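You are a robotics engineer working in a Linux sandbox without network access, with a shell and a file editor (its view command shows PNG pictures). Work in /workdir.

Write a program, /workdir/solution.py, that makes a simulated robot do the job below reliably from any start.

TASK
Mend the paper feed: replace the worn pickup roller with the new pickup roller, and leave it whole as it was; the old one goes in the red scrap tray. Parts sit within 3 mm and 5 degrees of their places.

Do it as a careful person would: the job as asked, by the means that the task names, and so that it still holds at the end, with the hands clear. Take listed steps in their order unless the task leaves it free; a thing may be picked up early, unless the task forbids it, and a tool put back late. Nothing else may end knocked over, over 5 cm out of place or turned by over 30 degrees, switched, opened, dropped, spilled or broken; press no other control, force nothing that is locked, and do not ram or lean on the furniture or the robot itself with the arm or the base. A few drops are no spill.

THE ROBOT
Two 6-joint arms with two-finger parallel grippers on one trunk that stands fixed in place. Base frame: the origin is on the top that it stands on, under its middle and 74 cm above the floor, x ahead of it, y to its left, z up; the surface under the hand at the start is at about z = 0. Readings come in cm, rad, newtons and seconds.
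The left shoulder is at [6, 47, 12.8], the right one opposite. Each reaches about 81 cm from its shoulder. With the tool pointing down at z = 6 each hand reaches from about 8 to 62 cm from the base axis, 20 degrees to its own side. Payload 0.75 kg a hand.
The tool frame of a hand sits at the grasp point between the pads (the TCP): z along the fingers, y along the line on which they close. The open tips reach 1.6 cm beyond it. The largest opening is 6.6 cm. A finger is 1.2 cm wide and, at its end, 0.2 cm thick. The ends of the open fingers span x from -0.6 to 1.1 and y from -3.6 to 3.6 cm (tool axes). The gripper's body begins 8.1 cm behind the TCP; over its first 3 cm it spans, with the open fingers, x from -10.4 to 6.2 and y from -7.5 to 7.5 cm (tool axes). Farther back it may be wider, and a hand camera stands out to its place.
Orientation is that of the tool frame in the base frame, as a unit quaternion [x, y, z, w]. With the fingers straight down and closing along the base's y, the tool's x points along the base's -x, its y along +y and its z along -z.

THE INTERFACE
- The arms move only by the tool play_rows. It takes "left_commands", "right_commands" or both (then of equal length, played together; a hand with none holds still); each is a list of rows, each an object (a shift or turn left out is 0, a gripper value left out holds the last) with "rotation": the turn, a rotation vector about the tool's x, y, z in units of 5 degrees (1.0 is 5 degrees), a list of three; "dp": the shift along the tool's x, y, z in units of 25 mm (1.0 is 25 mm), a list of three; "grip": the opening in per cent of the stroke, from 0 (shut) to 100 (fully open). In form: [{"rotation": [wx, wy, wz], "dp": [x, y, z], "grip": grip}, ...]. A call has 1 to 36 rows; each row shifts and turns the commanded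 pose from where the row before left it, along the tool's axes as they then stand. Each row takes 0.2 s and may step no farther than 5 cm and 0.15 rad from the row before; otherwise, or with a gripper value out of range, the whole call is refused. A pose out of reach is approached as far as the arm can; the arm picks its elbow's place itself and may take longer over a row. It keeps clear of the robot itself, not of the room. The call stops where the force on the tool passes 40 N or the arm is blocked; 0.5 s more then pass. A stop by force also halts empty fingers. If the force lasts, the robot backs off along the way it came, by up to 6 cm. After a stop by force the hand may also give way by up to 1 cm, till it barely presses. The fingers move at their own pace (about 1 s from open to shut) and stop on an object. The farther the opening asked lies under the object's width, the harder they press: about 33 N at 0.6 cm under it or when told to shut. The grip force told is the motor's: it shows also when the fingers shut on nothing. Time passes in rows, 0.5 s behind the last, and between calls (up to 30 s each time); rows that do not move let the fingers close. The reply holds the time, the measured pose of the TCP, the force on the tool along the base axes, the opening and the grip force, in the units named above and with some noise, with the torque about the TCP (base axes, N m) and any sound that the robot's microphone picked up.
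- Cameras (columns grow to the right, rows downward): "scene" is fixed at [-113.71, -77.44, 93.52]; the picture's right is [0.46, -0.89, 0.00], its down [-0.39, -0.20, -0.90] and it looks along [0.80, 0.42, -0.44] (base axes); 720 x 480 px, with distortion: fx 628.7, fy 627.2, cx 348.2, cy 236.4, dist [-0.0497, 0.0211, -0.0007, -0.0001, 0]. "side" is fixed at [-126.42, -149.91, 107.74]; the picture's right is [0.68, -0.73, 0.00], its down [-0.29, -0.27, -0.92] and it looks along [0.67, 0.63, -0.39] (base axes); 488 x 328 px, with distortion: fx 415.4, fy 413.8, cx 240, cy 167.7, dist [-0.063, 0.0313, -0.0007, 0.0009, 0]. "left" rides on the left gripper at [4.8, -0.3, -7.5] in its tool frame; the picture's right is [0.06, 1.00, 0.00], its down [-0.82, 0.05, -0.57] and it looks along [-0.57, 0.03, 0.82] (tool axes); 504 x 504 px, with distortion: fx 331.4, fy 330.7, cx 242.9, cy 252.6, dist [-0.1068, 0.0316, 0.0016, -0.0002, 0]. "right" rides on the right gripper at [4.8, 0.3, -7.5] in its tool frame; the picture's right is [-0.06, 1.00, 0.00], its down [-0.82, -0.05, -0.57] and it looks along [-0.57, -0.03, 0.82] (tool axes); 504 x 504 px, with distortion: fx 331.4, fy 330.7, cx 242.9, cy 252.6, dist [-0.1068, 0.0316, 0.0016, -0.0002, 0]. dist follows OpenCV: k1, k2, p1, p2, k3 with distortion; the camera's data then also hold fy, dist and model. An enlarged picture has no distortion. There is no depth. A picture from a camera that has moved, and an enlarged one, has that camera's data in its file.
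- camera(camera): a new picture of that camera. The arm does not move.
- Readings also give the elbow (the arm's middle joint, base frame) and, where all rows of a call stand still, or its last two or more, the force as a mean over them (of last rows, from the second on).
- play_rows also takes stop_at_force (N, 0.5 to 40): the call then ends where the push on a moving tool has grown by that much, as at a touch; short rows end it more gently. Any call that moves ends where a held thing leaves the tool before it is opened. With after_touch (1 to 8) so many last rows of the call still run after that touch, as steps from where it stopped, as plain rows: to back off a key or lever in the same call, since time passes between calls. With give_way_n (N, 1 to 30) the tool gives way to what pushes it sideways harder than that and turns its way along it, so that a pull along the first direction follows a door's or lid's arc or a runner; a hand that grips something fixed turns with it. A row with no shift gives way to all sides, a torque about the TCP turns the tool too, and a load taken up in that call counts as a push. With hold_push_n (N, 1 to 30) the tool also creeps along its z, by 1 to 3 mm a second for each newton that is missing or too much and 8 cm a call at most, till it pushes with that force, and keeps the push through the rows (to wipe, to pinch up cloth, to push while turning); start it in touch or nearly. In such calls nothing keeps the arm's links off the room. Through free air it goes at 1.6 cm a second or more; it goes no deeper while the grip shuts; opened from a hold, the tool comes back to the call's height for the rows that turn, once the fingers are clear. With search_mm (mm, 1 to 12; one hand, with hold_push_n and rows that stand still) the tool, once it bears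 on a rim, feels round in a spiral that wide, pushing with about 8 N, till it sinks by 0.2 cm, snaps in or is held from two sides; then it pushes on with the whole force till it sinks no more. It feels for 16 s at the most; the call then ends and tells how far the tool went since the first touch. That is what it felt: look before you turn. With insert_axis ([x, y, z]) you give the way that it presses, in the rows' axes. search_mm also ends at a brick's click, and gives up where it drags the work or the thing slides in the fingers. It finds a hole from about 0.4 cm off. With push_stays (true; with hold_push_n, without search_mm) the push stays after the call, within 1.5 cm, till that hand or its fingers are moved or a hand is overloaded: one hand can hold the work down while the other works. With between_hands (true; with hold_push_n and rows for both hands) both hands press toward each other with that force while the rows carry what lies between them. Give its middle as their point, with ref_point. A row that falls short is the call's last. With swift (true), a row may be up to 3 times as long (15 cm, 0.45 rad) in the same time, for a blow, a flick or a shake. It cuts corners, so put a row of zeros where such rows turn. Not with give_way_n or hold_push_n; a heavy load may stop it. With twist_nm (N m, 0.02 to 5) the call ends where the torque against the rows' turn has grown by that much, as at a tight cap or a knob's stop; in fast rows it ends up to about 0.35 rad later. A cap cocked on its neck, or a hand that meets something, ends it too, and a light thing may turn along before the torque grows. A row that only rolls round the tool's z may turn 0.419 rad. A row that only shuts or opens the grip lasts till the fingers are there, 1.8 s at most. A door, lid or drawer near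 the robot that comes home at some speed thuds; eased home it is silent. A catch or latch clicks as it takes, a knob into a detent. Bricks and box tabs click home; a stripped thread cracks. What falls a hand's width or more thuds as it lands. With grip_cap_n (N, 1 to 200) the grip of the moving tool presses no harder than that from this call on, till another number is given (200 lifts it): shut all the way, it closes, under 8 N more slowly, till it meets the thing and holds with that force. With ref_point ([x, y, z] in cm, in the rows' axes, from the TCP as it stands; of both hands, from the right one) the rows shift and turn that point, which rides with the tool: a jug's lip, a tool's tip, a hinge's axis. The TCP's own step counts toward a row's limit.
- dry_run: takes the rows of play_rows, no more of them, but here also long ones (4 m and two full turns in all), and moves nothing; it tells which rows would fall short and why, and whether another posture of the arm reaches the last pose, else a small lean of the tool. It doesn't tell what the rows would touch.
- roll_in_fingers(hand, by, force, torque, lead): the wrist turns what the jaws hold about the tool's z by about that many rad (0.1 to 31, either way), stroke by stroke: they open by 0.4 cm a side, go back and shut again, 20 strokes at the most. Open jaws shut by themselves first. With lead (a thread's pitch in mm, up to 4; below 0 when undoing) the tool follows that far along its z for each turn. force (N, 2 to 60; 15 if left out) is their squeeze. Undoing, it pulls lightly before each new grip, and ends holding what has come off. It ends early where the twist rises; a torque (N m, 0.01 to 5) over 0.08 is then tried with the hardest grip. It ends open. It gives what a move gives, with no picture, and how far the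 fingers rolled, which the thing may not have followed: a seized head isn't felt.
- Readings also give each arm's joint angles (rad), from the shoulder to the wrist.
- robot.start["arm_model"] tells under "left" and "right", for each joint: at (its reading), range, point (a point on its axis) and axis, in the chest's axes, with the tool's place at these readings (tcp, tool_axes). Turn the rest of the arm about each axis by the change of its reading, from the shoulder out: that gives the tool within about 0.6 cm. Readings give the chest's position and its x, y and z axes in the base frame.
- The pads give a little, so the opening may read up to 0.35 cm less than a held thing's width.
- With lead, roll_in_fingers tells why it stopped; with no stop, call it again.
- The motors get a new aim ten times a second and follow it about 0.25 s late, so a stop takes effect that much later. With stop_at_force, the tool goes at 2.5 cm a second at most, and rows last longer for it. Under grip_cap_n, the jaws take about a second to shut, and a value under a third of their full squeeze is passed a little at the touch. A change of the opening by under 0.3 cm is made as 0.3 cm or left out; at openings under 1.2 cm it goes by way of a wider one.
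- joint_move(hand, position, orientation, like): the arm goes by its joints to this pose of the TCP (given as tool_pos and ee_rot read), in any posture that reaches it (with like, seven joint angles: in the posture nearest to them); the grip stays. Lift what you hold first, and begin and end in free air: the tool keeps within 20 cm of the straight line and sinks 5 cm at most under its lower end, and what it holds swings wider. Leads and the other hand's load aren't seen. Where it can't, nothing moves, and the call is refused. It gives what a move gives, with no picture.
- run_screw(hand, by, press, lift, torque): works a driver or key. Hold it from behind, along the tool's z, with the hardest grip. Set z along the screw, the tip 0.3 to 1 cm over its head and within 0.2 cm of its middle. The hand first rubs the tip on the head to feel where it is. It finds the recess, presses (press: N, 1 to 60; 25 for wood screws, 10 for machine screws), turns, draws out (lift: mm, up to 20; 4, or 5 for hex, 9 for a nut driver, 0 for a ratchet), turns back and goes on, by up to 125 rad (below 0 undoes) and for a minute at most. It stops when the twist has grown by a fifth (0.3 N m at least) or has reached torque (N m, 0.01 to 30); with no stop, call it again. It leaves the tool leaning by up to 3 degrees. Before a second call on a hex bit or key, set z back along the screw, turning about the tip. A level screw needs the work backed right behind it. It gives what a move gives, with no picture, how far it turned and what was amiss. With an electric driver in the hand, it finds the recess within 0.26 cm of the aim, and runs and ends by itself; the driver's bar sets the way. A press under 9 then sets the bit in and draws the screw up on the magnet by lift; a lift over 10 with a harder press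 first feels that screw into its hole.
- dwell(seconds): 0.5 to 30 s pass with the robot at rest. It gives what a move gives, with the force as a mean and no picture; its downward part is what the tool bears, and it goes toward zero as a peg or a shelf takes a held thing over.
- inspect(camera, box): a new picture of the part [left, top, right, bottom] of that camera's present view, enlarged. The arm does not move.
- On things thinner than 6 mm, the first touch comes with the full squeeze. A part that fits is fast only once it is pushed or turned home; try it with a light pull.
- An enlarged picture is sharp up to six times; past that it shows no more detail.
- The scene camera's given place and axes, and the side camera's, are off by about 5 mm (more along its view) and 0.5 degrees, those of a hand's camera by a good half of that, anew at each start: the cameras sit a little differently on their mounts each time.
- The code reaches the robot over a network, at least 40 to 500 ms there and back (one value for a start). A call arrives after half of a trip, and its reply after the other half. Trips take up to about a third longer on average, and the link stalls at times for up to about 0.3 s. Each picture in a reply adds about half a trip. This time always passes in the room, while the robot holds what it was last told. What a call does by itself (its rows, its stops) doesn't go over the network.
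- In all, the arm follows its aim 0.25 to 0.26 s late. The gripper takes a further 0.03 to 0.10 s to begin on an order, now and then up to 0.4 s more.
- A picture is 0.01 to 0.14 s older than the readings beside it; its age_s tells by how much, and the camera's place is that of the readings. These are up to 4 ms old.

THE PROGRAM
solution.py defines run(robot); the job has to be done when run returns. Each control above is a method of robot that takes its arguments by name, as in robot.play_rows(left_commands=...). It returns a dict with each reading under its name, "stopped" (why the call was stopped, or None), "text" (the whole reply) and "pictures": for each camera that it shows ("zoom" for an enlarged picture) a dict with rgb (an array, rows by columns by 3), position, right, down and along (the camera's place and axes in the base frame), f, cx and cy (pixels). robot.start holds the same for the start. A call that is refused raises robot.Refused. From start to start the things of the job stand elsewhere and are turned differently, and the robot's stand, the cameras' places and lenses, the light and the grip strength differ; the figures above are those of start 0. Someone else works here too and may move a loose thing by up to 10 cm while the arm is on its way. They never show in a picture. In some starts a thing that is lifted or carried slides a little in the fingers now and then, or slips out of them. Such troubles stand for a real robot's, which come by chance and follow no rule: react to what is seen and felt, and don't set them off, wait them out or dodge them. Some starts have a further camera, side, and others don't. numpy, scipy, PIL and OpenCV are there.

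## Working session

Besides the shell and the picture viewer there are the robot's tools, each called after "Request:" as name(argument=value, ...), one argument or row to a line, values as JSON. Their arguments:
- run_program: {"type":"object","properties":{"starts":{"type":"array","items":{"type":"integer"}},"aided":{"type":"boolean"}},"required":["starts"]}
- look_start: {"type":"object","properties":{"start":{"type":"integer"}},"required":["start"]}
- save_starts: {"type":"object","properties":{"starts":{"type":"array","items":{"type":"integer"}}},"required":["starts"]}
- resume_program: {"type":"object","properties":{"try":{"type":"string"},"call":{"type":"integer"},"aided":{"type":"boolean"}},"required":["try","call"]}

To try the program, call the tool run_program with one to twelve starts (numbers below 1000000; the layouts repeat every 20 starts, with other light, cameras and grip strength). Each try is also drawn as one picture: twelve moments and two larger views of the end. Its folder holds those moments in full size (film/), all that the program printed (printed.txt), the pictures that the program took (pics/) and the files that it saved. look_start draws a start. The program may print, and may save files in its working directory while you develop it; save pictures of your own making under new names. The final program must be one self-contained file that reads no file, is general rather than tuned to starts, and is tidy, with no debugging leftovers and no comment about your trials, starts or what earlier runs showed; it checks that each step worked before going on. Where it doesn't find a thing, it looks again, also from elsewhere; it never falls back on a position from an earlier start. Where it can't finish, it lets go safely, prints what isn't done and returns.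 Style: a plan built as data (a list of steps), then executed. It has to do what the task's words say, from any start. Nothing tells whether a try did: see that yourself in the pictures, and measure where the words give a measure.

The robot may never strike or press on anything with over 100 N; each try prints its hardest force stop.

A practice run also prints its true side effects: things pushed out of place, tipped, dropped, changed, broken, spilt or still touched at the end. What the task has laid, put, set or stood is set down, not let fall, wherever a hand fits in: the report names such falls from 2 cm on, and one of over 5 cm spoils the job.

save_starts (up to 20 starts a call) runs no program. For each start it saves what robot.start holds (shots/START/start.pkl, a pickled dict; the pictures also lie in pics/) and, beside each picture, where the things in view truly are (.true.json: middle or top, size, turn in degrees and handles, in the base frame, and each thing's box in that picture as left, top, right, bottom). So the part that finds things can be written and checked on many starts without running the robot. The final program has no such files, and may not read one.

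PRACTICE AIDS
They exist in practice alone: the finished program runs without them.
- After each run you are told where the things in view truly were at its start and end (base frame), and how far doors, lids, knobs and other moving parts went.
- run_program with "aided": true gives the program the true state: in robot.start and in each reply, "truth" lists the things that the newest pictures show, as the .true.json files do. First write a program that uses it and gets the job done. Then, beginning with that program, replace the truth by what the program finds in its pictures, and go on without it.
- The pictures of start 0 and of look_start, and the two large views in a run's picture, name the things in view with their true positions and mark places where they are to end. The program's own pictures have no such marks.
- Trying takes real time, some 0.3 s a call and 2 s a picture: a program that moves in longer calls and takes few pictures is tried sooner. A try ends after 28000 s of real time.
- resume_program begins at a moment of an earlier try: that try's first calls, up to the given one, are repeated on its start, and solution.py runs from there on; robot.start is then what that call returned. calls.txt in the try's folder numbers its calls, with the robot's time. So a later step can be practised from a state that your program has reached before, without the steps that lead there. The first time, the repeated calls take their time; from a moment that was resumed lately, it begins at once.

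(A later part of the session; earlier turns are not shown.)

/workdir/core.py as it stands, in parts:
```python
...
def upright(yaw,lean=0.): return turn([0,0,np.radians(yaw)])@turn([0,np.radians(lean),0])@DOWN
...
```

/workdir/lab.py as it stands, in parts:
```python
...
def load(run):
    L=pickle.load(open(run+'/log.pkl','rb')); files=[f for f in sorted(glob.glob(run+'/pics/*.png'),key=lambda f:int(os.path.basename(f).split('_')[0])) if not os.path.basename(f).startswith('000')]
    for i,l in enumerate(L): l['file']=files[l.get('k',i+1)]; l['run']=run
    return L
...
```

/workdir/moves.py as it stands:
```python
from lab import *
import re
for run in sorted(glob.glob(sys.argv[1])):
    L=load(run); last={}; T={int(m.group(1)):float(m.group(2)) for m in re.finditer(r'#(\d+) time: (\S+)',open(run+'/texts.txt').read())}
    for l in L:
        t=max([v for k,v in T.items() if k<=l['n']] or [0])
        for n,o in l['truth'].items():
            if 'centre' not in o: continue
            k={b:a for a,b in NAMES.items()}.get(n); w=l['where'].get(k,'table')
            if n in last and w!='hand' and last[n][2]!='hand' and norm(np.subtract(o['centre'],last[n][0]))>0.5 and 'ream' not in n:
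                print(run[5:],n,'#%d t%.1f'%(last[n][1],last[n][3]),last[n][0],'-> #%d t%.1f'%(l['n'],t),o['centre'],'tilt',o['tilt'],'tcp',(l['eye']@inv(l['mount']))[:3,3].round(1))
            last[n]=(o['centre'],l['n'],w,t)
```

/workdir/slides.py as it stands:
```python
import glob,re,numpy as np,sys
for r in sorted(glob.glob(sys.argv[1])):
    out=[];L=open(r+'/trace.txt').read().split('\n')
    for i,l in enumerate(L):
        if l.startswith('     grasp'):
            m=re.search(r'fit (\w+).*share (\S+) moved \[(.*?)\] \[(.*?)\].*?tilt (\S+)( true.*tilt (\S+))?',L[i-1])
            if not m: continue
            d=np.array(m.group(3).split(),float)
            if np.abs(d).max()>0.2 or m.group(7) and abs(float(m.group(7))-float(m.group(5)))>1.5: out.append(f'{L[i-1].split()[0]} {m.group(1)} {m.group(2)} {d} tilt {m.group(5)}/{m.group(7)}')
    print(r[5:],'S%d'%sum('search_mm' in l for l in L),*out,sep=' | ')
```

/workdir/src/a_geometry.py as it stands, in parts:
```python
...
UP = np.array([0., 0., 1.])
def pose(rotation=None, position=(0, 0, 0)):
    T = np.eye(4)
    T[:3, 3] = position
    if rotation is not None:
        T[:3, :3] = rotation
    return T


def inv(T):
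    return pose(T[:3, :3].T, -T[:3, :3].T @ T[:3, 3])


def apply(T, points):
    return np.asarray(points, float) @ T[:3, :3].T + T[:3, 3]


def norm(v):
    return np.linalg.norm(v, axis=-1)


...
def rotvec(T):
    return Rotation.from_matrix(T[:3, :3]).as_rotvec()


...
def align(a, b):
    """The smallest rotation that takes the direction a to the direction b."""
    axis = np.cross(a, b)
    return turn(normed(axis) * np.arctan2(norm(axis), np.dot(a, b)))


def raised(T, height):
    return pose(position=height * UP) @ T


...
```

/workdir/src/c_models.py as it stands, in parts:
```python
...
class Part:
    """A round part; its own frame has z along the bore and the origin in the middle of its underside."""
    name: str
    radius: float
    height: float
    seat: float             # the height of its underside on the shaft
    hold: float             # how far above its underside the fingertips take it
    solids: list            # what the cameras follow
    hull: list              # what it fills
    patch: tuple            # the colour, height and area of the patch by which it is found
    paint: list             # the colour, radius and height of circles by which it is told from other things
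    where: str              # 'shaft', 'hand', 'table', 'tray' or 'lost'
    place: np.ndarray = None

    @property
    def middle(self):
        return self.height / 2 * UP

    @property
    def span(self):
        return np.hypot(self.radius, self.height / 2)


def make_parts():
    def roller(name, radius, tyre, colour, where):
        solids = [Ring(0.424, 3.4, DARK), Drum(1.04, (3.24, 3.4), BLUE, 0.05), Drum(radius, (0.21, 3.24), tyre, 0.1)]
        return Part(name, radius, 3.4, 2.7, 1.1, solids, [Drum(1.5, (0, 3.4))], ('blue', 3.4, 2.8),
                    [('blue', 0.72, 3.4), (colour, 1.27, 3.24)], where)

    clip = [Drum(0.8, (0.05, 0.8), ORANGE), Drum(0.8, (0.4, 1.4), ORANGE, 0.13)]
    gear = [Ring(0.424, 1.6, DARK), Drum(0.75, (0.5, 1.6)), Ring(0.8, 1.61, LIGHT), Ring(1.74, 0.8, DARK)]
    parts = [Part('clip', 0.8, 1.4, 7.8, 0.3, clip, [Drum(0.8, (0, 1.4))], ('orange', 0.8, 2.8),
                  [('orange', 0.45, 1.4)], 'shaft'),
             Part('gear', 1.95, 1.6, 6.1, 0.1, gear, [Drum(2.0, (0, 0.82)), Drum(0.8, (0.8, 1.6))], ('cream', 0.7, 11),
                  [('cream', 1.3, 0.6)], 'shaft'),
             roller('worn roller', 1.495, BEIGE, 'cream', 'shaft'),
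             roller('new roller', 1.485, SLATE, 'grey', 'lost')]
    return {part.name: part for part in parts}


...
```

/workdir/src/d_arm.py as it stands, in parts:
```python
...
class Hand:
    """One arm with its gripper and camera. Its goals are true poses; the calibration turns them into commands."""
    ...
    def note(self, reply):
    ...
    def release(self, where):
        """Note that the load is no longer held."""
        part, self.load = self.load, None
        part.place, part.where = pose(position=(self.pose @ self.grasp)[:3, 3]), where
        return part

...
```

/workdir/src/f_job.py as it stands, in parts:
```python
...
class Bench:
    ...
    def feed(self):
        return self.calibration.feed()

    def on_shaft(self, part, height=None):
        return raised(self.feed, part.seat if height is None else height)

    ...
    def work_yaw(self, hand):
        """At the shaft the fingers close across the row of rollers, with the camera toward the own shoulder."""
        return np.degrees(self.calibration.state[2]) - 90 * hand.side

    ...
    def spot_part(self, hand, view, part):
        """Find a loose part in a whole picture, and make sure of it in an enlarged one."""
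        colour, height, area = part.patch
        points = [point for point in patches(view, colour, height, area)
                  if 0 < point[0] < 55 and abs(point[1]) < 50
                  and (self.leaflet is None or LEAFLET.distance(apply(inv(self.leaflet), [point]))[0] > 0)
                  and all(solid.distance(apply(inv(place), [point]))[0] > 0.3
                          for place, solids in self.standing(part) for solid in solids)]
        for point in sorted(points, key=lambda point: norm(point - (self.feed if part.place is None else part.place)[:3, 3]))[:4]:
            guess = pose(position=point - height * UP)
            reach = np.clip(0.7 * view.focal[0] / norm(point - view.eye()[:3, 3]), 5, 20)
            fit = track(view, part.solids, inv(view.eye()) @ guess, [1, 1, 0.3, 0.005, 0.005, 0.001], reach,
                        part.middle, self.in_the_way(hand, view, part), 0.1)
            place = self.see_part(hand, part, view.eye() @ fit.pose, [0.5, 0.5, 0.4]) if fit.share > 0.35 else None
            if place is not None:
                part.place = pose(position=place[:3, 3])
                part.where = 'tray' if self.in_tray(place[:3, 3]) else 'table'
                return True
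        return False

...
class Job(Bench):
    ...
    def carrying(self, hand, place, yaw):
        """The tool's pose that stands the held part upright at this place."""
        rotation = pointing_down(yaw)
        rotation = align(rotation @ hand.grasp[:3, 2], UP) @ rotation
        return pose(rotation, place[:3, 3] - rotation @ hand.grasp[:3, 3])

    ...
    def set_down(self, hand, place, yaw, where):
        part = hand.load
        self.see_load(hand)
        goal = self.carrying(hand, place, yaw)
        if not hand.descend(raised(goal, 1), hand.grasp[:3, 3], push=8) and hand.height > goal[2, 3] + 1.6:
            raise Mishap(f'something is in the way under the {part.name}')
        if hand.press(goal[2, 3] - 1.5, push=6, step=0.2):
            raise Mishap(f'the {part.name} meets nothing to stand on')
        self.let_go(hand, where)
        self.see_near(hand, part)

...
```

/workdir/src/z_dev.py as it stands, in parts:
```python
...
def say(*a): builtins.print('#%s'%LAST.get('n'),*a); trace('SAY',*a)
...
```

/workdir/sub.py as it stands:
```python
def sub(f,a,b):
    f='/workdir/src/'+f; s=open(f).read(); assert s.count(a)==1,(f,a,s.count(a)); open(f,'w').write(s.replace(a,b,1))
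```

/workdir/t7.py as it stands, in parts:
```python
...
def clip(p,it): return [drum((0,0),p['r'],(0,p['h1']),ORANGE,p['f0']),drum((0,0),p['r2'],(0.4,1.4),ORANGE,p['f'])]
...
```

Request:
run_program(
  starts=[4001,4002,4003,4004,4005,4006,4007,4008,4009,4010,4011,4012],
  aided=true,
)

```text
start 4001: the program ran to its end; ended at 389 s after 311 calls; force stops 0; side effects: none; picture: runs/017_start4001/film.png
truly, at the start (base frame, cm): brake roller middle [34.0, 2.4, 4.4], turned -90.0 degrees; new pickup roller middle [25.2, -2.1, 1.7], turned 131.0 degrees; feed gear middle [34.0, 5.6, 6.9], turned -90.0 degrees; green shaft clip middle [34.0, 2.4, 6.9], turned -90.0 degrees; orange shaft clip middle [34.0, 5.6, 8.5], turned -90.0 degrees; worn pickup roller middle [34.0, 5.6, 4.4], turned -90.0 degrees; red scrap tray top [30.3, 27.2, 0.4], turned -63.0 degrees; scrap tray middle [30.3, 27.2, 1.2], turned -63.0 degrees; leaflet middle [58.4, 13.3, 13.3], turned -78.0 degrees
truly, at the end (base frame, cm): brake roller middle [34.0, 2.4, 4.4], turned -90.0 degrees; new pickup roller middle [34.0, 5.6, 4.4], turned 131.0 degrees; feed gear middle [34.0, 5.6, 6.9], turned -89.0 degrees; green shaft clip middle [34.0, 2.4, 6.9], turned -90.0 degrees; orange shaft clip middle [34.0, 5.6, 8.5], turned -89.0 degrees; worn pickup roller middle [30.3, 27.4, 2.1], turned -84.0 degrees; red scrap tray top [30.3, 27.2, 0.4], turned -63.0 degrees; scrap tray middle [30.3, 27.2, 1.2], turned -63.0 degrees; leaflet middle [58.4, 13.3, 13.3], turned -78.0 degrees
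#311 The paper feed is mended.
#311 cpu 13.320686125

start 4002: the program ran to its end; ended at 323 s after 337 calls; force stops 0; side effects: none; picture: runs/017_start4002/film.png
truly, at the start (base frame, cm): brake roller middle [29.0, -12.6, 4.4], turned -90.0 degrees; new pickup roller middle [31.7, -24.4, 1.7], turned -90.0 degrees; feed gear middle [29.0, -9.4, 6.9], turned -90.0 degrees; green shaft clip middle [29.0, -12.6, 6.9], turned -90.0 degrees; orange shaft clip middle [29.0, -9.4, 8.5], turned -90.0 degrees; worn pickup roller middle [29.0, -9.4, 4.4], turned -90.0 degrees; red scrap tray top [26.8, 7.7, 0.4], turned -64.0 degrees; leaflet middle [57.2, -12.7, 13.3], turned -76.0 degrees; box of gel pens middle [63.0, 46.0, 1.3], turned -82.0 degrees; scrap tray middle [26.8, 7.7, 1.2], turned -64.0 degrees
truly, at the end (base frame, cm): brake roller middle [29.0, -12.6, 4.4], turned -90.0 degrees; new pickup roller middle [29.0, -9.4, 4.4], turned -90.0 degrees; feed gear middle [29.0, -9.4, 6.9], turned -92.0 degrees; green shaft clip middle [29.0, -12.6, 6.9], turned -90.0 degrees; orange shaft clip middle [29.0, -9.4, 8.5], turned -90.0 degrees; worn pickup roller middle [26.7, 7.8, 2.1], turned -123.0 degrees; red scrap tray top [26.9, 7.7, 0.4], turned -64.0 degrees; scrap tray middle [26.9, 7.7, 1.2], turned -64.0 degrees; leaflet middle [57.2, -12.7, 13.3], turned -76.0 degrees
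#337 The paper feed is mended.
#337 cpu 14.75430231

start 4003: the program ran to its end; ended at 422 s after 374 calls; force stops 0; side effects: none; picture: runs/017_start4003/film.png
truly, at the start (base frame, cm): brake roller middle [24.0, -7.6, 4.4], turned -90.0 degrees; new pickup roller middle [24.2, 7.2, 1.7], turned 108.0 degrees; feed gear middle [24.0, -4.4, 6.9], turned -90.0 degrees; green shaft clip middle [24.0, -7.6, 6.9], turned -90.0 degrees; orange shaft clip middle [24.0, -4.4, 8.5], turned -90.0 degrees; worn pickup roller middle [24.0, -4.4, 4.4], turned -90.0 degrees; leaflet middle [43.3, 1.7, 13.3], turned -89.0 degrees; scrap tray middle [12.9, 17.5, 1.2], turned -123.0 degrees
truly, at the end (base frame, cm): brake roller middle [24.0, -7.6, 4.4], turned -90.0 degrees; new pickup roller middle [24.0, -4.4, 4.4], turned -73.0 degrees; feed gear middle [24.0, -4.4, 6.9], turned -90.0 degrees; green shaft clip middle [24.0, -7.6, 6.9], turned -90.0 degrees; orange shaft clip middle [24.0, -4.4, 8.5], turned -90.0 degrees; worn pickup roller middle [13.1, 17.5, 2.1], turned -90.0 degrees; scrap tray middle [12.9, 17.5, 1.2], turned -123.0 degrees; leaflet middle [43.3, 1.7, 13.3], turned -89.0 degrees; ream of copy paper middle [55.8, -57.3, 7.5], turned 2.0 degrees
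#374 The paper feed is mended.
#374 cpu 19.080791804

start 4004: the program ran to its end; ended at 367 s after 339 calls; force stops 0; side effects: none; picture: runs/017_start4004/film.png
truly, at the start (base frame, cm): brake roller middle [34.0, -7.6, 4.4], turned -90.0 degrees; new pickup roller middle [38.9, -20.3, 1.7], turned -172.0 degrees; feed gear middle [34.0, -4.4, 6.9], turned -90.0 degrees; green shaft clip middle [34.0, -7.6, 6.9], turned -90.0 degrees; orange shaft clip middle [34.0, -4.4, 8.5], turned -90.0 degrees; worn pickup roller middle [34.0, -4.4, 4.4], turned -90.0 degrees; red scrap tray top [29.7, 14.9, 0.4], turned -63.0 degrees; scrap tray middle [29.7, 14.9, 1.2], turned -63.0 degrees; leaflet middle [60.7, 6.5, 13.3], turned -77.0 degrees
truly, at the end (base frame, cm): brake roller middle [34.0, -7.6, 4.4], turned -90.0 degrees; new pickup roller middle [34.0, -4.4, 4.4], turned 173.0 degrees; feed gear middle [34.0, -4.4, 6.9], turned -90.0 degrees; green shaft clip middle [34.0, -7.6, 6.9], turned -90.0 degrees; orange shaft clip middle [34.0, -4.4, 8.5], turned -115.0 degrees; worn pickup roller middle [29.2, 15.2, 2.1], turned -90.0 degrees; red scrap tray top [29.5, 15.1, 0.4], turned -63.0 degrees; scrap tray middle [29.5, 15.1, 1.2], turned -63.0 degrees
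#178 the new roller has been moved; following it
#339 The paper feed is mended.
#339 cpu 15.965178011

start 4005: the program ran to its end; ended at 369 s after 344 calls; force stops 0; side effects: none; picture: runs/017_start4005/film.png
truly, at the start (base frame, cm): brake roller middle [29.0, -12.6, 4.4], turned -90.0 degrees; new pickup roller middle [29.4, -24.3, 1.7], turned 106.0 degrees; feed gear middle [29.0, -9.4, 6.9], turned -90.0 degrees; green shaft clip middle [29.0, -12.6, 6.9], turned -90.0 degrees; orange shaft clip middle [29.0, -9.4, 8.5], turned -90.0 degrees; worn pickup roller middle [29.0, -9.4, 4.4], turned -90.0 degrees; red scrap tray top [27.9, 7.9, 0.4], turned -78.0 degrees; scrap tray middle [27.9, 7.9, 1.2], turned -78.0 degrees; leaflet middle [55.6, -12.9, 13.3], turned -76.0 degrees; ream of copy paper middle [60.8, -62.3, 7.5], turned 2.0 degrees; ream of copy paper middle [61.0, -62.0, 2.5], turned -2.0 degrees
truly, at the end (base frame, cm): brake roller middle [29.0, -12.6, 4.4], turned -90.0 degrees; new pickup roller middle [29.0, -9.4, 4.4], turned 106.0 degrees; feed gear middle [29.0, -9.4, 6.9], turned -90.0 degrees; green shaft clip middle [29.0, -12.6, 6.9], turned -90.0 degrees; orange shaft clip middle [29.0, -9.4, 8.5], turned -91.0 degrees; worn pickup roller middle [28.0, 8.4, 2.1], turned -92.0 degrees; red scrap tray top [27.9, 8.0, 0.4], turned -78.0 degrees; scrap tray middle [27.9, 8.0, 1.2], turned -78.0 degrees; leaflet middle [55.6, -12.9, 13.3], turned -76.0 degrees
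#273 the clip has been moved; following it
#344 The paper feed is mended.
#344 cpu 15.651225644

start 4006: the program ran to its end; ended at 511 s after 397 calls; force stops 0; side effects: none; picture: runs/017_start4006/film.png
truly, at the start (base frame, cm): brake roller middle [29.0, -7.6, 4.4], turned -90.0 degrees; new pickup roller middle [17.7, -9.2, 1.7], turned 48.0 degrees; feed gear middle [29.0, -4.4, 6.9], turned -90.0 degrees; green shaft clip middle [29.0, -7.6, 6.9], turned -90.0 degrees; orange shaft clip middle [29.0, -4.4, 8.5], turned -90.0 degrees; worn pickup roller middle [29.0, -4.4, 4.4], turned -90.0 degrees; red scrap tray top [26.6, 19.8, 0.4], turned -98.0 degrees; leaflet middle [53.8, -10.1, 13.3], turned -101.0 degrees; scrap tray middle [26.6, 19.8, 1.2], turned -98.0 degrees
truly, at the end (base frame, cm): brake roller middle [29.0, -7.6, 4.4], turned -90.0 degrees; new pickup roller middle [29.0, -4.4, 4.4], turned 49.0 degrees; feed gear middle [29.0, -4.4, 6.9], turned -91.0 degrees; green shaft clip middle [29.0, -7.6, 6.9], turned -90.0 degrees; orange shaft clip middle [29.0, -4.4, 8.5], turned -91.0 degrees; worn pickup roller middle [26.9, 20.3, 2.1], turned 44.0 degrees; red scrap tray top [26.6, 19.8, 0.4], turned -98.0 degrees; scrap tray middle [26.6, 19.8, 1.2], turned -98.0 degrees; leaflet middle [53.8, -10.1, 13.3], turned -101.0 degrees
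#130 put the worn roller in the scrap tray: the worn roller is not where it was
#397 The paper feed is mended.
#397 cpu 19.687896161

start 4007: the program ran to its end; ended at 332 s after 349 calls; force stops 0; side effects: none; picture: runs/017_start4007/film.png
truly, at the start (base frame, cm): brake roller middle [29.0, -7.6, 4.4], turned -90.0 degrees; new pickup roller middle [27.3, -27.5, 1.7], turned -159.0 degrees; feed gear middle [29.0, -4.4, 6.9], turned -90.0 degrees; green shaft clip middle [29.0, -7.6, 6.9], turned -90.0 degrees; orange shaft clip middle [29.0, -4.4, 8.5], turned -90.0 degrees; worn pickup roller middle [29.0, -4.4, 4.4], turned -90.0 degrees; red scrap tray top [33.7, 14.2, 0.4], turned -70.0 degrees; scrap tray middle [33.7, 14.2, 1.2], turned -70.0 degrees; leaflet middle [56.9, -15.7, 13.3], turned -91.0 degrees
truly, at the end (base frame, cm): brake roller middle [29.0, -7.6, 4.4], turned -90.0 degrees; new pickup roller middle [29.0, -4.4, 4.4], turned -159.0 degrees; feed gear middle [29.0, -4.4, 6.9], turned -91.0 degrees; green shaft clip middle [29.0, -7.6, 6.9], turned -90.0 degrees; orange shaft clip middle [29.0, -4.4, 8.5], turned -91.0 degrees; worn pickup roller middle [33.6, 14.2, 2.1], turned -90.0 degrees; red scrap tray top [33.6, 14.3, 0.4], turned -70.0 degrees; scrap tray middle [33.6, 14.3, 1.2], turned -70.0 degrees; leaflet middle [56.9, -15.7, 13.3], turned -91.0 degrees
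#349 The paper feed is mended.
#349 cpu 15.008507064

start 4008: the program ran to its end; ended at 364 s after 373 calls; force stops 0; side effects: none; picture: runs/017_start4008/film.png
truly, at the start (base frame, cm): brake roller middle [34.0, -12.6, 4.4], turned -90.0 degrees; new pickup roller middle [30.6, -25.7, 1.7], turned -30.0 degrees; feed gear middle [34.0, -9.4, 6.9], turned -90.0 degrees; green shaft clip middle [34.0, -12.6, 6.9], turned -90.0 degrees; orange shaft clip middle [34.0, -9.4, 8.5], turned -90.0 degrees; worn pickup roller middle [34.0, -9.4, 4.4], turned -90.0 degrees; red scrap tray top [34.5, 18.1, 0.4], turned -90.0 degrees; scrap tray middle [34.5, 18.1, 1.2], turned -90.0 degrees; leaflet middle [62.7, -0.4, 13.3], turned -95.0 degrees
truly, at the end (base frame, cm): brake roller middle [34.0, -12.6, 4.4], turned -90.0 degrees; new pickup roller middle [34.0, -9.4, 4.4], turned -31.0 degrees; feed gear middle [34.0, -9.4, 6.9], turned -92.0 degrees; green shaft clip middle [34.0, -12.6, 6.9], turned -90.0 degrees; orange shaft clip middle [34.0, -9.4, 8.5], turned -89.0 degrees; worn pickup roller middle [34.3, 18.5, 2.1], turned -92.0 degrees; red scrap tray top [34.5, 18.1, 0.4], turned -90.0 degrees; scrap tray middle [34.5, 18.1, 1.2], turned -90.0 degrees
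#373 The paper feed is mended.
#373 cpu 14.784627667

start 4009: the program ran to its end; ended at 399 s after 335 calls; force stops 0; side effects: none; picture: runs/017_start4009/film.png
truly, at the start (base frame, cm): brake roller middle [29.0, -17.6, 4.4], turned -90.0 degrees; new pickup roller middle [35.7, -28.7, 1.7], turned -13.0 degrees; feed gear middle [29.0, -14.4, 6.9], turned -90.0 degrees; green shaft clip middle [29.0, -17.5, 6.9], turned -90.0 degrees; orange shaft clip middle [29.0, -14.4, 8.5], turned -90.0 degrees; worn pickup roller middle [29.0, -14.4, 4.4], turned -90.0 degrees; red scrap tray top [27.6, 13.6, 0.4], turned -124.0 degrees; scrap tray middle [27.6, 13.6, 1.2], turned -124.0 degrees; leaflet middle [60.8, -12.9, 13.3], turned -88.0 degrees; ream of copy paper middle [60.8, -67.3, 7.5], turned 2.0 degrees; ream of copy paper middle [61.0, -67.0, 2.5], turned -2.0 degrees
truly, at the end (base frame, cm): brake roller middle [29.0, -17.6, 4.4], turned -90.0 degrees; new pickup roller middle [29.0, -14.4, 4.4], turned -12.0 degrees; feed gear middle [29.0, -14.4, 6.9], turned -79.0 degrees; green shaft clip middle [29.0, -17.5, 6.9], turned -90.0 degrees; orange shaft clip middle [29.0, -14.4, 8.5], turned -91.0 degrees; worn pickup roller middle [27.7, 13.5, 2.1], turned -101.0 degrees; red scrap tray top [27.5, 13.7, 0.4], turned -124.0 degrees; scrap tray middle [27.5, 13.7, 1.2], turned -124.0 degrees; leaflet middle [60.8, -12.9, 13.3], turned -88.0 degrees
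#335 The paper feed is mended.
#335 cpu 14.337340831

start 4010: the program ran to its end; ended at 320 s after 318 calls; force stops 0; side effects: none; picture: runs/017_start4010/film.png
truly, at the start (base frame, cm): brake roller middle [24.0, -2.6, 4.4], turned -90.0 degrees; new pickup roller middle [30.9, -2.2, 1.7], turned 136.0 degrees; feed gear middle [24.0, 0.6, 6.9], turned -90.0 degrees; green shaft clip middle [24.0, -2.6, 6.9], turned -90.0 degrees; orange shaft clip middle [24.0, 0.6, 8.5], turned -90.0 degrees; worn pickup roller middle [24.0, 0.6, 4.4], turned -90.0 degrees; red scrap tray top [13.4, 21.8, 0.4], turned -105.0 degrees; leaflet middle [46.9, 9.5, 13.3], turned -97.0 degrees; scrap tray middle [13.4, 21.8, 1.2], turned -105.0 degrees
truly, at the end (base frame, cm): brake roller middle [24.0, -2.6, 4.4], turned -90.0 degrees; new pickup roller middle [24.0, 0.6, 4.4], turned 135.0 degrees; feed gear middle [24.0, 0.6, 6.9], turned -89.0 degrees; green shaft clip middle [24.0, -2.6, 6.9], turned -90.0 degrees; orange shaft clip middle [24.0, 0.6, 8.5], turned -90.0 degrees; worn pickup roller middle [13.7, 22.0, 2.1], turned -87.0 degrees; red scrap tray top [13.4, 21.8, 0.4], turned -105.0 degrees; scrap tray middle [13.4, 21.8, 1.2], turned -105.0 degrees; leaflet middle [46.9, 9.5, 13.3], turned -97.0 degrees; ream of copy paper middle [55.8, -52.3, 7.5], turned 2.0 degrees; ream of copy paper middle [56.0, -52.0, 2.5], turned -2.0 degrees
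#318 The paper feed is mended.
#318 cpu 14.681164297

start 4011: the program ran to its end; ended at 377 s after 283 calls; force stops 0; side effects: none; picture: runs/017_start4011/film.png
truly, at the start (base frame, cm): brake roller middle [19.0, -17.6, 4.4], turned -90.0 degrees; new pickup roller middle [12.2, -31.8, 1.7], turned -113.0 degrees; feed gear middle [19.0, -14.4, 6.9], turned -90.0 degrees; green shaft clip middle [19.0, -17.6, 6.9], turned -90.0 degrees; orange shaft clip middle [19.0, -14.4, 8.5], turned -90.0 degrees; worn pickup roller middle [19.0, -14.4, 4.4], turned -90.0 degrees; red scrap tray top [18.8, 5.8, 0.4], turned -77.0 degrees; box of gel pens middle [53.0, 41.0, 1.3], turned -82.0 degrees; box of label rolls middle [55.0, 80.0, 3.1], turned -97.0 degrees; leaflet middle [47.8, -6.5, 13.3], turned -80.0 degrees
truly, at the end (base frame, cm): brake roller middle [19.0, -17.6, 4.4], turned -90.0 degrees; new pickup roller middle [19.0, -14.4, 4.4], turned -121.0 degrees; feed gear middle [19.0, -14.4, 6.9], turned -105.0 degrees; green shaft clip middle [19.0, -17.6, 6.9], turned -90.0 degrees; orange shaft clip middle [19.0, -14.4, 8.5], turned -93.0 degrees; worn pickup roller middle [18.7, 6.0, 2.1], turned -91.0 degrees; red scrap tray top [18.8, 5.9, 0.4], turned -77.0 degrees; box of gel pens middle [53.0, 41.0, 1.3], turned -82.0 degrees; scrap tray middle [18.8, 5.9, 1.2], turned -77.0 degrees; leaflet middle [47.8, -6.5, 13.3], turned -80.0 degrees; ream of copy paper middle [50.8, -67.3, 7.5], turned 2.0 degrees
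#283 The paper feed is mended.
#283 cpu 12.084706568

start 4012: the program ran to its end; ended at 261 s after 282 calls; force stops 0; side effects: none; picture: runs/017_start4012/film.png
truly, at the start (base frame, cm): brake roller middle [19.0, -17.6, 4.4], turned -90.0 degrees; new pickup roller middle [27.0, -8.6, 1.7], turned -77.0 degrees; feed gear middle [19.0, -14.4, 6.9], turned -90.0 degrees; green shaft clip middle [19.0, -17.6, 6.9], turned -90.0 degrees; orange shaft clip middle [19.0, -14.4, 8.5], turned -90.0 degrees; worn pickup roller middle [19.0, -14.4, 4.4], turned -90.0 degrees; red scrap tray top [17.6, 3.3, 0.4], turned -68.0 degrees; box of gel pens middle [53.0, 41.0, 1.3], turned -82.0 degrees; leaflet middle [43.8, -9.6, 13.3], turned -85.0 degrees
truly, at the end (base frame, cm): brake roller middle [19.0, -17.6, 4.4], turned -90.0 degrees; new pickup roller middle [19.0, -14.4, 4.4], turned 12.0 degrees; feed gear middle [19.0, -14.4, 6.9], turned -91.0 degrees; green shaft clip middle [19.0, -17.6, 6.9], turned -90.0 degrees; orange shaft clip middle [19.0, -14.4, 8.5], turned -90.0 degrees; worn pickup roller middle [17.4, 3.5, 2.1], turned -91.0 degrees; red scrap tray top [17.6, 3.4, 0.4], turned -68.0 degrees; leaflet middle [43.8, -9.6, 13.3], turned -85.0 degrees; box of gel pens middle [53.0, 41.0, 1.3], turned -82.0 degrees; scrap tray middle [17.6, 3.4, 1.2], turned -68.0 degrees; ream of copy paper middle [50.8, -67.3, 7.5], turned 2.0 degrees
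#282 The paper feed is mended.
#282 cpu 11.733326851
```

```bash
cd /workdir; python3 moves.py 'runs/017_*' | cut -c1-200; python3 slides.py 'runs/017_*' | cut -c1-250; R=runs/017_start4006; awk '/#11[89] /{p=1} /#14[2-9] /{p=0} p' $R/trace.txt | cut -c1-200 | head -70
```

```text
017_start4004 new pickup roller #170 t191.5 [38.9, -20.3, 1.7] -> #175 t205.0 [42.5, -16.5, 1.7] tilt 1 tcp [ 39.2 -20.1   8.9]
017_start4004 new pickup roller #175 t205.0 [42.5, -16.5, 1.7] -> #176 t205.0 [42.9, -16.0, 1.7] tilt 0 tcp [ 39.2 -20.1   8.9]
017_start4005 orange shaft clip #269 t295.9 [19.4, -8.5, 0.7] -> #272 t300.0 [12.4, -9.5, 0.7] tilt 0 tcp [19.2 -7.9  6.1]
017_start4006 worn pickup roller #126 t177.6 [10.6, -3.9, 1.7] -> #129 t184.4 [4.0, -11.7, 1.7] tilt 0 tcp [11.4 -4.   7.7]
017_start4001 | S2
017_start4002 | S0
017_start4003 | S1
017_start4004 | S1
017_start4005 | S0
017_start4006 | S0
017_start4007 | S0
017_start4008 | S0
017_start4009 | S0 | #147 worn 0.92 [-0.02  0.06 -0.37] tilt 0.8/1
017_start4010 | S0
017_start4011 | S0 | #29 clip 1.00 [ 0.01  0.05 -0.04] tilt 0.4/2
017_start4012 | S0
  #118 164.0 r n1 [-18.09  -0.3    6.93]  lag [ 0.18 -0.43 -1.25] F [-0.1  1.8 -3.7] w 4.3   
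  #119 fit worn roller share 1.00 moved [ 0.07 -0.02  0.02] [ 0.08 -0.05 -0.  ] world [10.59 -3.82  1.72] tilt 0.1 true [10.6, -3.9, 1.7] tilt 0 yaw 163.0
  #120 fit worn roller share 1.00 moved [0.01 0.02 0.03] [ 0.16 -0.21  0.  ] world [10.59 -3.8   1.75] tilt 0.3 true [10.6, -3.9, 1.7] tilt 0 yaw 163.0
 -- travel right
  - rise_to
  #121 166.1 r n1 [-18.05  -0.23   7.66]  lag [ 0.22 -0.36 -1.2 ] F [ 0.9  1.  -3.3] w 4.3   
  #122 170.6 r n18 [ -4.04 -30.45  25.9 ]  lag [ 0.09  0.03 -0.09] F [2.1 1.7 0.4] w 4.3   
 -- calibrate left
 -- travel left
  #123 175.3 l n19 [-1.27  4.83 19.36]  lag [0.03 0.13 0.36] F [-1.1  2.2 -0.1] w 6.6   
     chi 0.3 True
  #124 fit feed share 0.98 moved [-0.3  -0.39  0.17] [-0.87  2.73  1.07] 
  #124 fit feed share 0.98 moved [-0.71 -0.47  0.17] [-1.08  2.68  9.65] 
  #124 fit feed share 0.98 moved [ 0.12 -0.38  0.17] [-0.67  2.78 -7.52] 
     chi 1.6 True
 -- travel left
  #125 177.6 l n3 [-0.43  2.76 13.58]  lag [-0.   -0.14 -0.92] F [  7.4 -13.8   3. ] w 6.6   
  #126 fit feed share 0.99 moved [ 0.08 -0.51 -0.03] [ 0.   -0.22 -0.  ] 
  #126 fit feed share 0.99 moved [-0.32 -0.53 -0.03] [ 0.02 -0.21  8.59] 
  #126 fit feed share 0.99 moved [ 0.48 -0.55 -0.03] [-0.02 -0.23 -8.59] 
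     chi 1.6 True
 -- take_up left
  #127 179.7 l n1 [-0.36  2.74 13.58]  lag [-0.   -0.13 -0.95] F [  6.6 -14.1   2. ] w 4.8   
 -- travel left
  #128 184.4 l n19 [-17.83   0.19   7.77]  lag [ 0.17  0.02 -0.34] F [ 0.9 -8.2  1.2] w 4.8   
SAY put the worn roller in the scrap tray: the worn roller is not where it was
  #131 186.7 l n1 [-17.81   0.22   7.73]  lag [ 0.2   0.05 -0.38] F [ 0.3 -3.7 -0.3] w 5.81   
  - rise_to
  #132 189.6 l n10 [-17.88   0.27  13.4 ]  lag [ 0.1   0.11 -1.36] F [-0.1 -0.1 -3.7] w 5.81   
  #133 190.6 l n1 [-17.89   0.25  14.  ]  lag [ 0.1   0.09 -1.42] F [-0.1 -0.3 -3.7] w 5.81   
  #134 191.8 l n1 [-17.85   0.19  14.23]  lag [ 0.13  0.04 -1.19] F [ 0.4 -9.4  0.1] w 6.6   
  #135 fit worn roller share 0.98 moved [-0.06 -0.    0.06] [ 0.04 -0.1   0.  ] world [  3.89 -11.77   1.76] tilt 0.1 true [4.0, -11.7, 1.7] tilt 0 yaw 164.0
  #136 fit worn roller share 0.93 moved [0.03 0.04 0.08] [-0.13 -0.12 -0.  ] world [  3.91 -11.73   1.84] tilt 0.2 true [4.0, -11.7, 1.7] tilt 0 yaw 164.0
 -- travel left
  #137 198.2 l n22 [-4.3  39.28 25.9 ]  lag [ 0.25 -0.01 -0.1 ] F [ 2.9 -2.6  1.5] w 6.6   
 -- take_up right
  #138 199.4 r n1 [ -4.03 -30.5   26.02]  lag [ 0.05 -0.01  0.01] F [2.3 1.2 0.8] w 4.8   
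 -- travel right
  #139 203.8 r n17 [-24.59  -7.46   8.51]  lag [ 0.2  -0.1   0.31] F [ 0.6 -2.4  0.3] w 4.8   
  #140 fit worn roller share 1.00 moved [0.06 0.03 0.04] [ 0.03  0.01 -0.  ] world [  3.94 -11.68   1.74] tilt 0.0 true [4.0, -11.7, 1.7] tilt 0 yaw 164.0
  #141 fit worn roller share 0.99 moved [ 0.01  0.02 -0.01] [ 0.12 -0.12 -0.  ] world [  3.95 -11.66   1.73] tilt 0.2 true [4.0, -11.7, 1.7] tilt 0 yaw 164.0
  - descend
```

```bash
cd /workdir; for s in 4009 4011; do grep "fit gear\|-- " runs/017_start$s/trace.txt | grep "gear" | sed 's/moved.*world/ /' | cut -c1-120; echo; done
```

```text
  #64 fit gear share 0.91   [ 28.84 -14.63  10.92] tilt 1.9 true [28.8, -14.6, 10.9] tilt 2 yaw -90.0
  #67 fit gear share 0.93   [ 17.32 -21.69   4.93] tilt 0.8 true [17.4, -21.8, 4.9] tilt 1 yaw -80.0
  #82 fit gear share 0.92   [ 16.79 -21.58   0.85] tilt 0.1 true [16.8, -21.7, 0.8] tilt 0 yaw -79.0
  #83 fit gear share 0.90   [ 16.78 -21.57   0.86] tilt 0.1 true [16.8, -21.7, 0.8] tilt 0 yaw -79.0
  #225 fit gear share 0.99   [ 16.83 -21.7    0.85] tilt 0.0 true [16.8, -21.7, 0.8] tilt 0 yaw -79.0
  #226 fit gear share 0.91   [ 16.82 -21.69   0.86] tilt 0.0 true [16.8, -21.7, 0.8] tilt 0 yaw -79.0
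  #232 fit gear share 0.93   [ 16.84 -21.7    0.83] tilt 0.1 true [16.8, -21.7, 0.8] tilt 0 yaw -79.0
  #233 fit gear share 0.92   [ 16.83 -21.7    0.84] tilt 0.1 true [16.8, -21.7, 0.8] tilt 0 yaw -79.0
  #240 fit gear share 0.94   [ 16.47 -22.31   2.82] tilt 1.5 true [16.5, -22.3, 2.8] tilt 2 yaw -79.0
  #244 fit gear share 0.92   [ 29.14 -14.51  12.31] tilt 0.7 true [29.1, -14.5, 12.3] tilt 1 yaw -79.0
  #263 fit gear share 0.78   [ 29.01 -14.43   6.93] tilt 0.1 true [29.0, -14.4, 6.9] tilt 0 yaw -79.0
  #269 fit gear share 0.78   [ 28.98 -14.4    6.94] tilt 0.1 true [29.0, -14.4, 6.9] tilt 0 yaw -79.0

  #62 fit gear share 0.85   [ 18.76 -14.94  10.93] tilt 1.8 true [18.8, -15.0, 10.9] tilt 2 yaw -90.0
  #65 fit gear share 0.89   [ 21.43 -30.38   5.08] tilt 0.3 true [21.2, -30.4, 5.0] tilt 0 yaw -90.0
  #78 fit gear share 0.91   [ 21.3  -30.37   0.81] tilt 0.0 true [21.1, -30.4, 0.8] tilt 0 yaw -90.0
  #79 fit gear share 0.85   [ 21.29 -30.37   0.83] tilt 0.1 true [21.1, -30.4, 0.8] tilt 0 yaw -90.0
  #171 fit gear share 0.91   [ 21.27 -30.34   0.81] tilt 0.0 true [21.1, -30.4, 0.8] tilt 0 yaw -90.0
  #172 fit gear share 0.85   [ 21.26 -30.34   0.83] tilt 0.1 true [21.1, -30.4, 0.8] tilt 0 yaw -90.0
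  #177 fit gear share 0.91   [ 21.28 -30.35   0.83] tilt 0.0 true [21.1, -30.4, 0.8] tilt 0 yaw -90.0
  #178 fit gear share 0.86   [ 21.26 -30.34   0.84] tilt 0.1 true [21.1, -30.4, 0.8] tilt 0 yaw -90.0
  #185 fit gear share 0.88   [ 20.91 -30.74   2.9 ] tilt 0.9 true [20.7, -30.8, 2.9] tilt 1 yaw -90.0
  #189 fit gear share 0.88   [ 19.15 -14.68  12.02] tilt 0.7 true [19.2, -14.7, 12.0] tilt 1 yaw -104.0
  #208 fit gear share 0.79   [ 19.04 -14.4    6.89] tilt 0.1 true [19.0, -14.4, 6.9] tilt 0 yaw -105.0
  #214 fit gear share 0.79   [ 19.   -14.4    6.91] tilt 0.1 true [19.0, -14.4, 6.9] tilt 0 yaw -105.0
```

```bash
cd /workdir; R=runs/017_start4009; awk '/#10[0-9] /{p=1} /#15[2-9] /{p=0} p' $R/trace.txt | grep -v "n1 \|chi\|  - " | cut -c1-190 | head -60
```

```text
  #100 fit worn roller share 0.94 moved [ 0.   -0.04 -0.05] [-0.11 -0.03 -0.  ] world [19.24 -5.74  5.96] tilt 0.8 true [19.2, -5.8, 6.0] tilt 1 yaw -102.0
     grasp [0.36 0.03 2.63] [-0.46  0.01] True tilt 0.8
 -- let_go right
  #113 149.9 r n8 [-10.5    8.61   6.2 ]  lag [ 0.32 -0.36 -1.31] F [ 0.5  0.6 -5. ] w 4.26   
  #114 151.1 r n2 [-10.51   8.62   7.03]  lag [ 0.31 -0.34 -1.36] F [-0.6  0.8 -4. ] w 4.26   
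  #115 fit worn roller share 0.98 moved [0.01 0.06 0.03] [-0.09 -0.03 -0.  ] world [18.74 -5.65  1.73] tilt 0.1 true [18.6, -5.7, 1.7] tilt 0 yaw -101.0
  #116 fit worn roller share 0.87 moved [-0.    0.01  0.01] [-0.14 -0.04 -0.  ] world [18.74 -5.64  1.74] tilt 0.2 true [18.6, -5.7, 1.7] tilt 0 yaw -101.0
 -- travel right
  #117 153.2 r n2 [-10.52   8.58   7.75]  lag [ 0.29 -0.38 -1.46] F [ 0.6  0.5 -3.9] w 4.26   
  #118 157.2 r n16 [ -3.74 -20.09  25.99]  lag [ 0.35  0.22 -0.02] F [4.1 2.4 2.1] w 4.26   
 -- calibrate left
 -- travel left
  #119 161.9 l n19 [-4.94 14.25 19.26]  lag [-0.17  0.16  0.26] F [-3.3  9.  -3.3] w 6.6   
  #120 fit feed share 0.98 moved [ 0.4  -0.21  0.36] [-1.11 -1.89 -0.69] 
  #120 fit feed share 0.98 moved [-0.04 -0.19  0.35] [-0.98 -1.96  7.89] 
  #120 fit feed share 0.98 moved [ 0.84 -0.31  0.36] [-1.24 -1.82 -9.27] 
 -- travel left
  #121 164.2 l n4 [-4.   12.17 14.37]  lag [-0.05 -0.1  -0.13] F [ 2.5 -7.2  2.7] w 6.6   
  #122 fit feed share 0.96 moved [ 0.3  -0.69 -0.05] [-0.34 -0.26  0.03] 
  #122 fit feed share 0.96 moved [-0.07 -0.68 -0.05] [-0.32 -0.28  8.61] 
  #122 fit feed share 0.96 moved [ 0.66 -0.77 -0.05] [-0.36 -0.25 -8.56] 
 -- take_up left
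 -- travel left
  #124 167.8 l n5 [-9.8   8.23  8.81]  lag [ 0.11 -0.11  0.72] F [ 0.5 -0.9  1.7] w 4.81   
  #125 fit worn roller share 1.00 moved [ 0.01 -0.05  0.08] [-0.08 -0.07  0.  ] world [18.57 -5.67  1.78] tilt 0.1 true [18.6, -5.7, 1.7] tilt 0 yaw -101.0
  #126 fit worn roller share 0.90 moved [ 0.02 -0.    0.02] [-0.03 -0.11 -0.  ] world [18.59 -5.67  1.8 ] tilt 0.2 true [18.6, -5.7, 1.7] tilt 0 yaw -101.0
  #131 fit worn roller share 0.96 moved [ 0.02 -0.07  0.05] [-0.01 -0.14  0.  ] world [18.56 -5.68  1.75] tilt 0.1 true [18.6, -5.7, 1.7] tilt 0 yaw -101.0
  #132 fit worn roller share 0.87 moved [ 0.02 -0.    0.02] [ 0.06 -0.09  0.  ] world [18.58 -5.69  1.77] tilt 0.2 true [18.6, -5.7, 1.7] tilt 0 yaw -101.0
  #139 181.7 l n5 [-10.56   8.88   4.03] part [-10.58   9.23   1.34] lag [ 0.11  0.2  -0.97] F [-0.1  1.1 -2.5] w 2.85   
  #140 182.8 l n2 [-10.57   8.94   4.51] part [-10.59   9.31   1.83] lag [ 0.1   0.26 -1.29] F [ 0.7 -1.1 -3.8] w 2.85   
  #142 fit worn roller share 0.95 moved [-0.01 -0.01 -0.03] [ 0.34 -0.01 -0.  ] world [18.38 -5.24  3.71] tilt 2.7 true [18.4, -5.3, 3.7] tilt 2 yaw -101.0
     grasp [ 0.25 -0.01  2.73] [-0.35  0.13] True tilt 2.7
 -- put_in_tray left
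 -- travel left
  #143 187.9 l n12 [-1.25 27.82 13.39] part [-1.28 28.07 10.66] lag [ 0.08 -0.28 -0.34] F [ 2.4 -6.2 -0.2] w 2.85   
     tray [27.53 13.53] 56.0 share 0.62 true [[27.6, 13.6, 1.2], -124.0]
 -- travel left
  #145 190.2 l n4 [-1.09 27.47  8.44] part [-1.08 27.66  5.71] lag [ 0.25 -0.23  0.72] F [ 0.4 -0.1  2.3] w 2.85   
     tray [27.53 13.53] 56.0 share 0.52 true [[27.6, 13.6, 1.2], -124.0]
 -- set_down left
  #147 fit worn roller share 0.92 moved [-0.02  0.06 -0.37] [ 0.11 -0.11  0.  ] world [27.77 13.33  7.04] tilt 0.8 true [28.0, 13.2, 7.1] tilt 1 yaw -101.0
     grasp [ 0.31 -0.04  3.1 ] [-0.46  0.02] True tilt 0.8
  #148 192.8 l n2 [-1.28 27.66  7.36] part [-1.31 27.93  4.26] lag [ 0.19 -0.16  0.71] F [-0.1 -0.8  1.8] w 2.85   
```

```bash
cd /workdir; cat > /tmp/p.py <<'E'
from sub import sub
sub('a_geometry.py','''def raised(T, height):''','''def upright(T):
    return pose(align(T[:3, 2], UP) @ T[:3, :3], T[:3, 3])


def raised(T, height):''')
sub('d_arm.py',"pose(position=(self.pose @ self.grasp)[:3, 3]), where","upright(self.pose @ self.grasp), where")
sub('f_job.py',"""                part.place = pose(position=place[:3, 3])
""","""                part.place = pose(None if part.place is None else part.place[:3, :3], place[:3, 3])
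""")
sub('c_models.py',"""    solids: list            # what""","""    leeway: float           # by how many degrees the fingers may turn beside it on the shaft
    solids: list            # what""")
sub('c_models.py',"2.7, 1.1, solids","2.7, 1.1, 0, solids")
sub('c_models.py',"7.8, 0.3, clip","7.8, 0.3, 45, clip")
sub('c_models.py',"6.1, 0.1, gear","6.1, 0.1, 30, gear")
sub('f_job.py',"""        part = hand.load

        def at(height):
            return self.carrying(hand, self.on_shaft(part, height), self.work_yaw(hand))
""","""        part, yaw = hand.load, self.work_yaw(hand)
        turned = rotvec(inv(self.feed) @ self.carrying(hand, self.feed, yaw) @ hand.grasp)[2]
        yaw -= np.clip(np.degrees(turned), -part.leeway, part.leeway)

        def at(height):
            return self.carrying(hand, self.on_shaft(part, height), yaw)
""")
E
PYTHONPATH=. python3 /tmp/p.py
cat > src/x_inject.py <<'E'
# ---- fault injection
RATE=0.012
import random
_play=Hand.play
def _faulty(h,rows,**k):
    if 'rng' not in LAST: LAST['rng']=random.Random(str(h.robot.start['left_tool_pos'])+str(h.robot.start['right_force'])+SALT)
    rng=LAST['rng']
    if h.load is not None and not k and 'grip' not in rows[0] and h.load.name in VICTIMS and LAST.get('drops',0)<MAXDROPS:
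        W=h.pose@h.grasp; free=(W[2,3]>0.8 and norm((W-h.calibration.feed())[:2,3])>1) or W[2,3]>8.3 or len(rows)>3
        for i in range(len(rows)+1):
            if free and rng.random()<RATE:
                LAST['drops']=LAST.get('drops',0)+1
                rows=[dict(r) for r in rows[:i+3]]; rows+=[{} for _ in range(i+7-len(rows))]
                rows[i]['grip']=min(100,(h.opening+0.7)/6.6*100); rows[i+3]['grip']=0
                rep=h.robot.play_rows(**{h.name+'_commands':rows}); h.note(rep); h.command=h.reading
                say('INJECT',h.load.name,'row',i,'at',apply(inv(h.calibration.feed())@h.pose@h.grasp,[0,0,0]))
                _play(h,[{'grip':0}]); return None
    return _play(h,rows,**k)
Hand.play=_faulty
SALT='a'; MAXDROPS=4; VICTIMS=('clip','gear','worn roller','new roller')
E
cat > build.sh <<'E'
#!/bin/bash
cd /workdir/src
MAIN="a_geometry.py b_vision.py c_models.py d_arm.py e_find.py f_job.py g_run.py"
case $1 in
dev) cat $MAIN z_dev.py > ../solution.py;;
inject) cat $MAIN z_dev.py x_inject.py > ../solution.py;;
final) cat $MAIN > ../solution.py;;
esac
cd ..; python3 -c "import solution"
E
./build.sh inject
```

```text
(no output)
```

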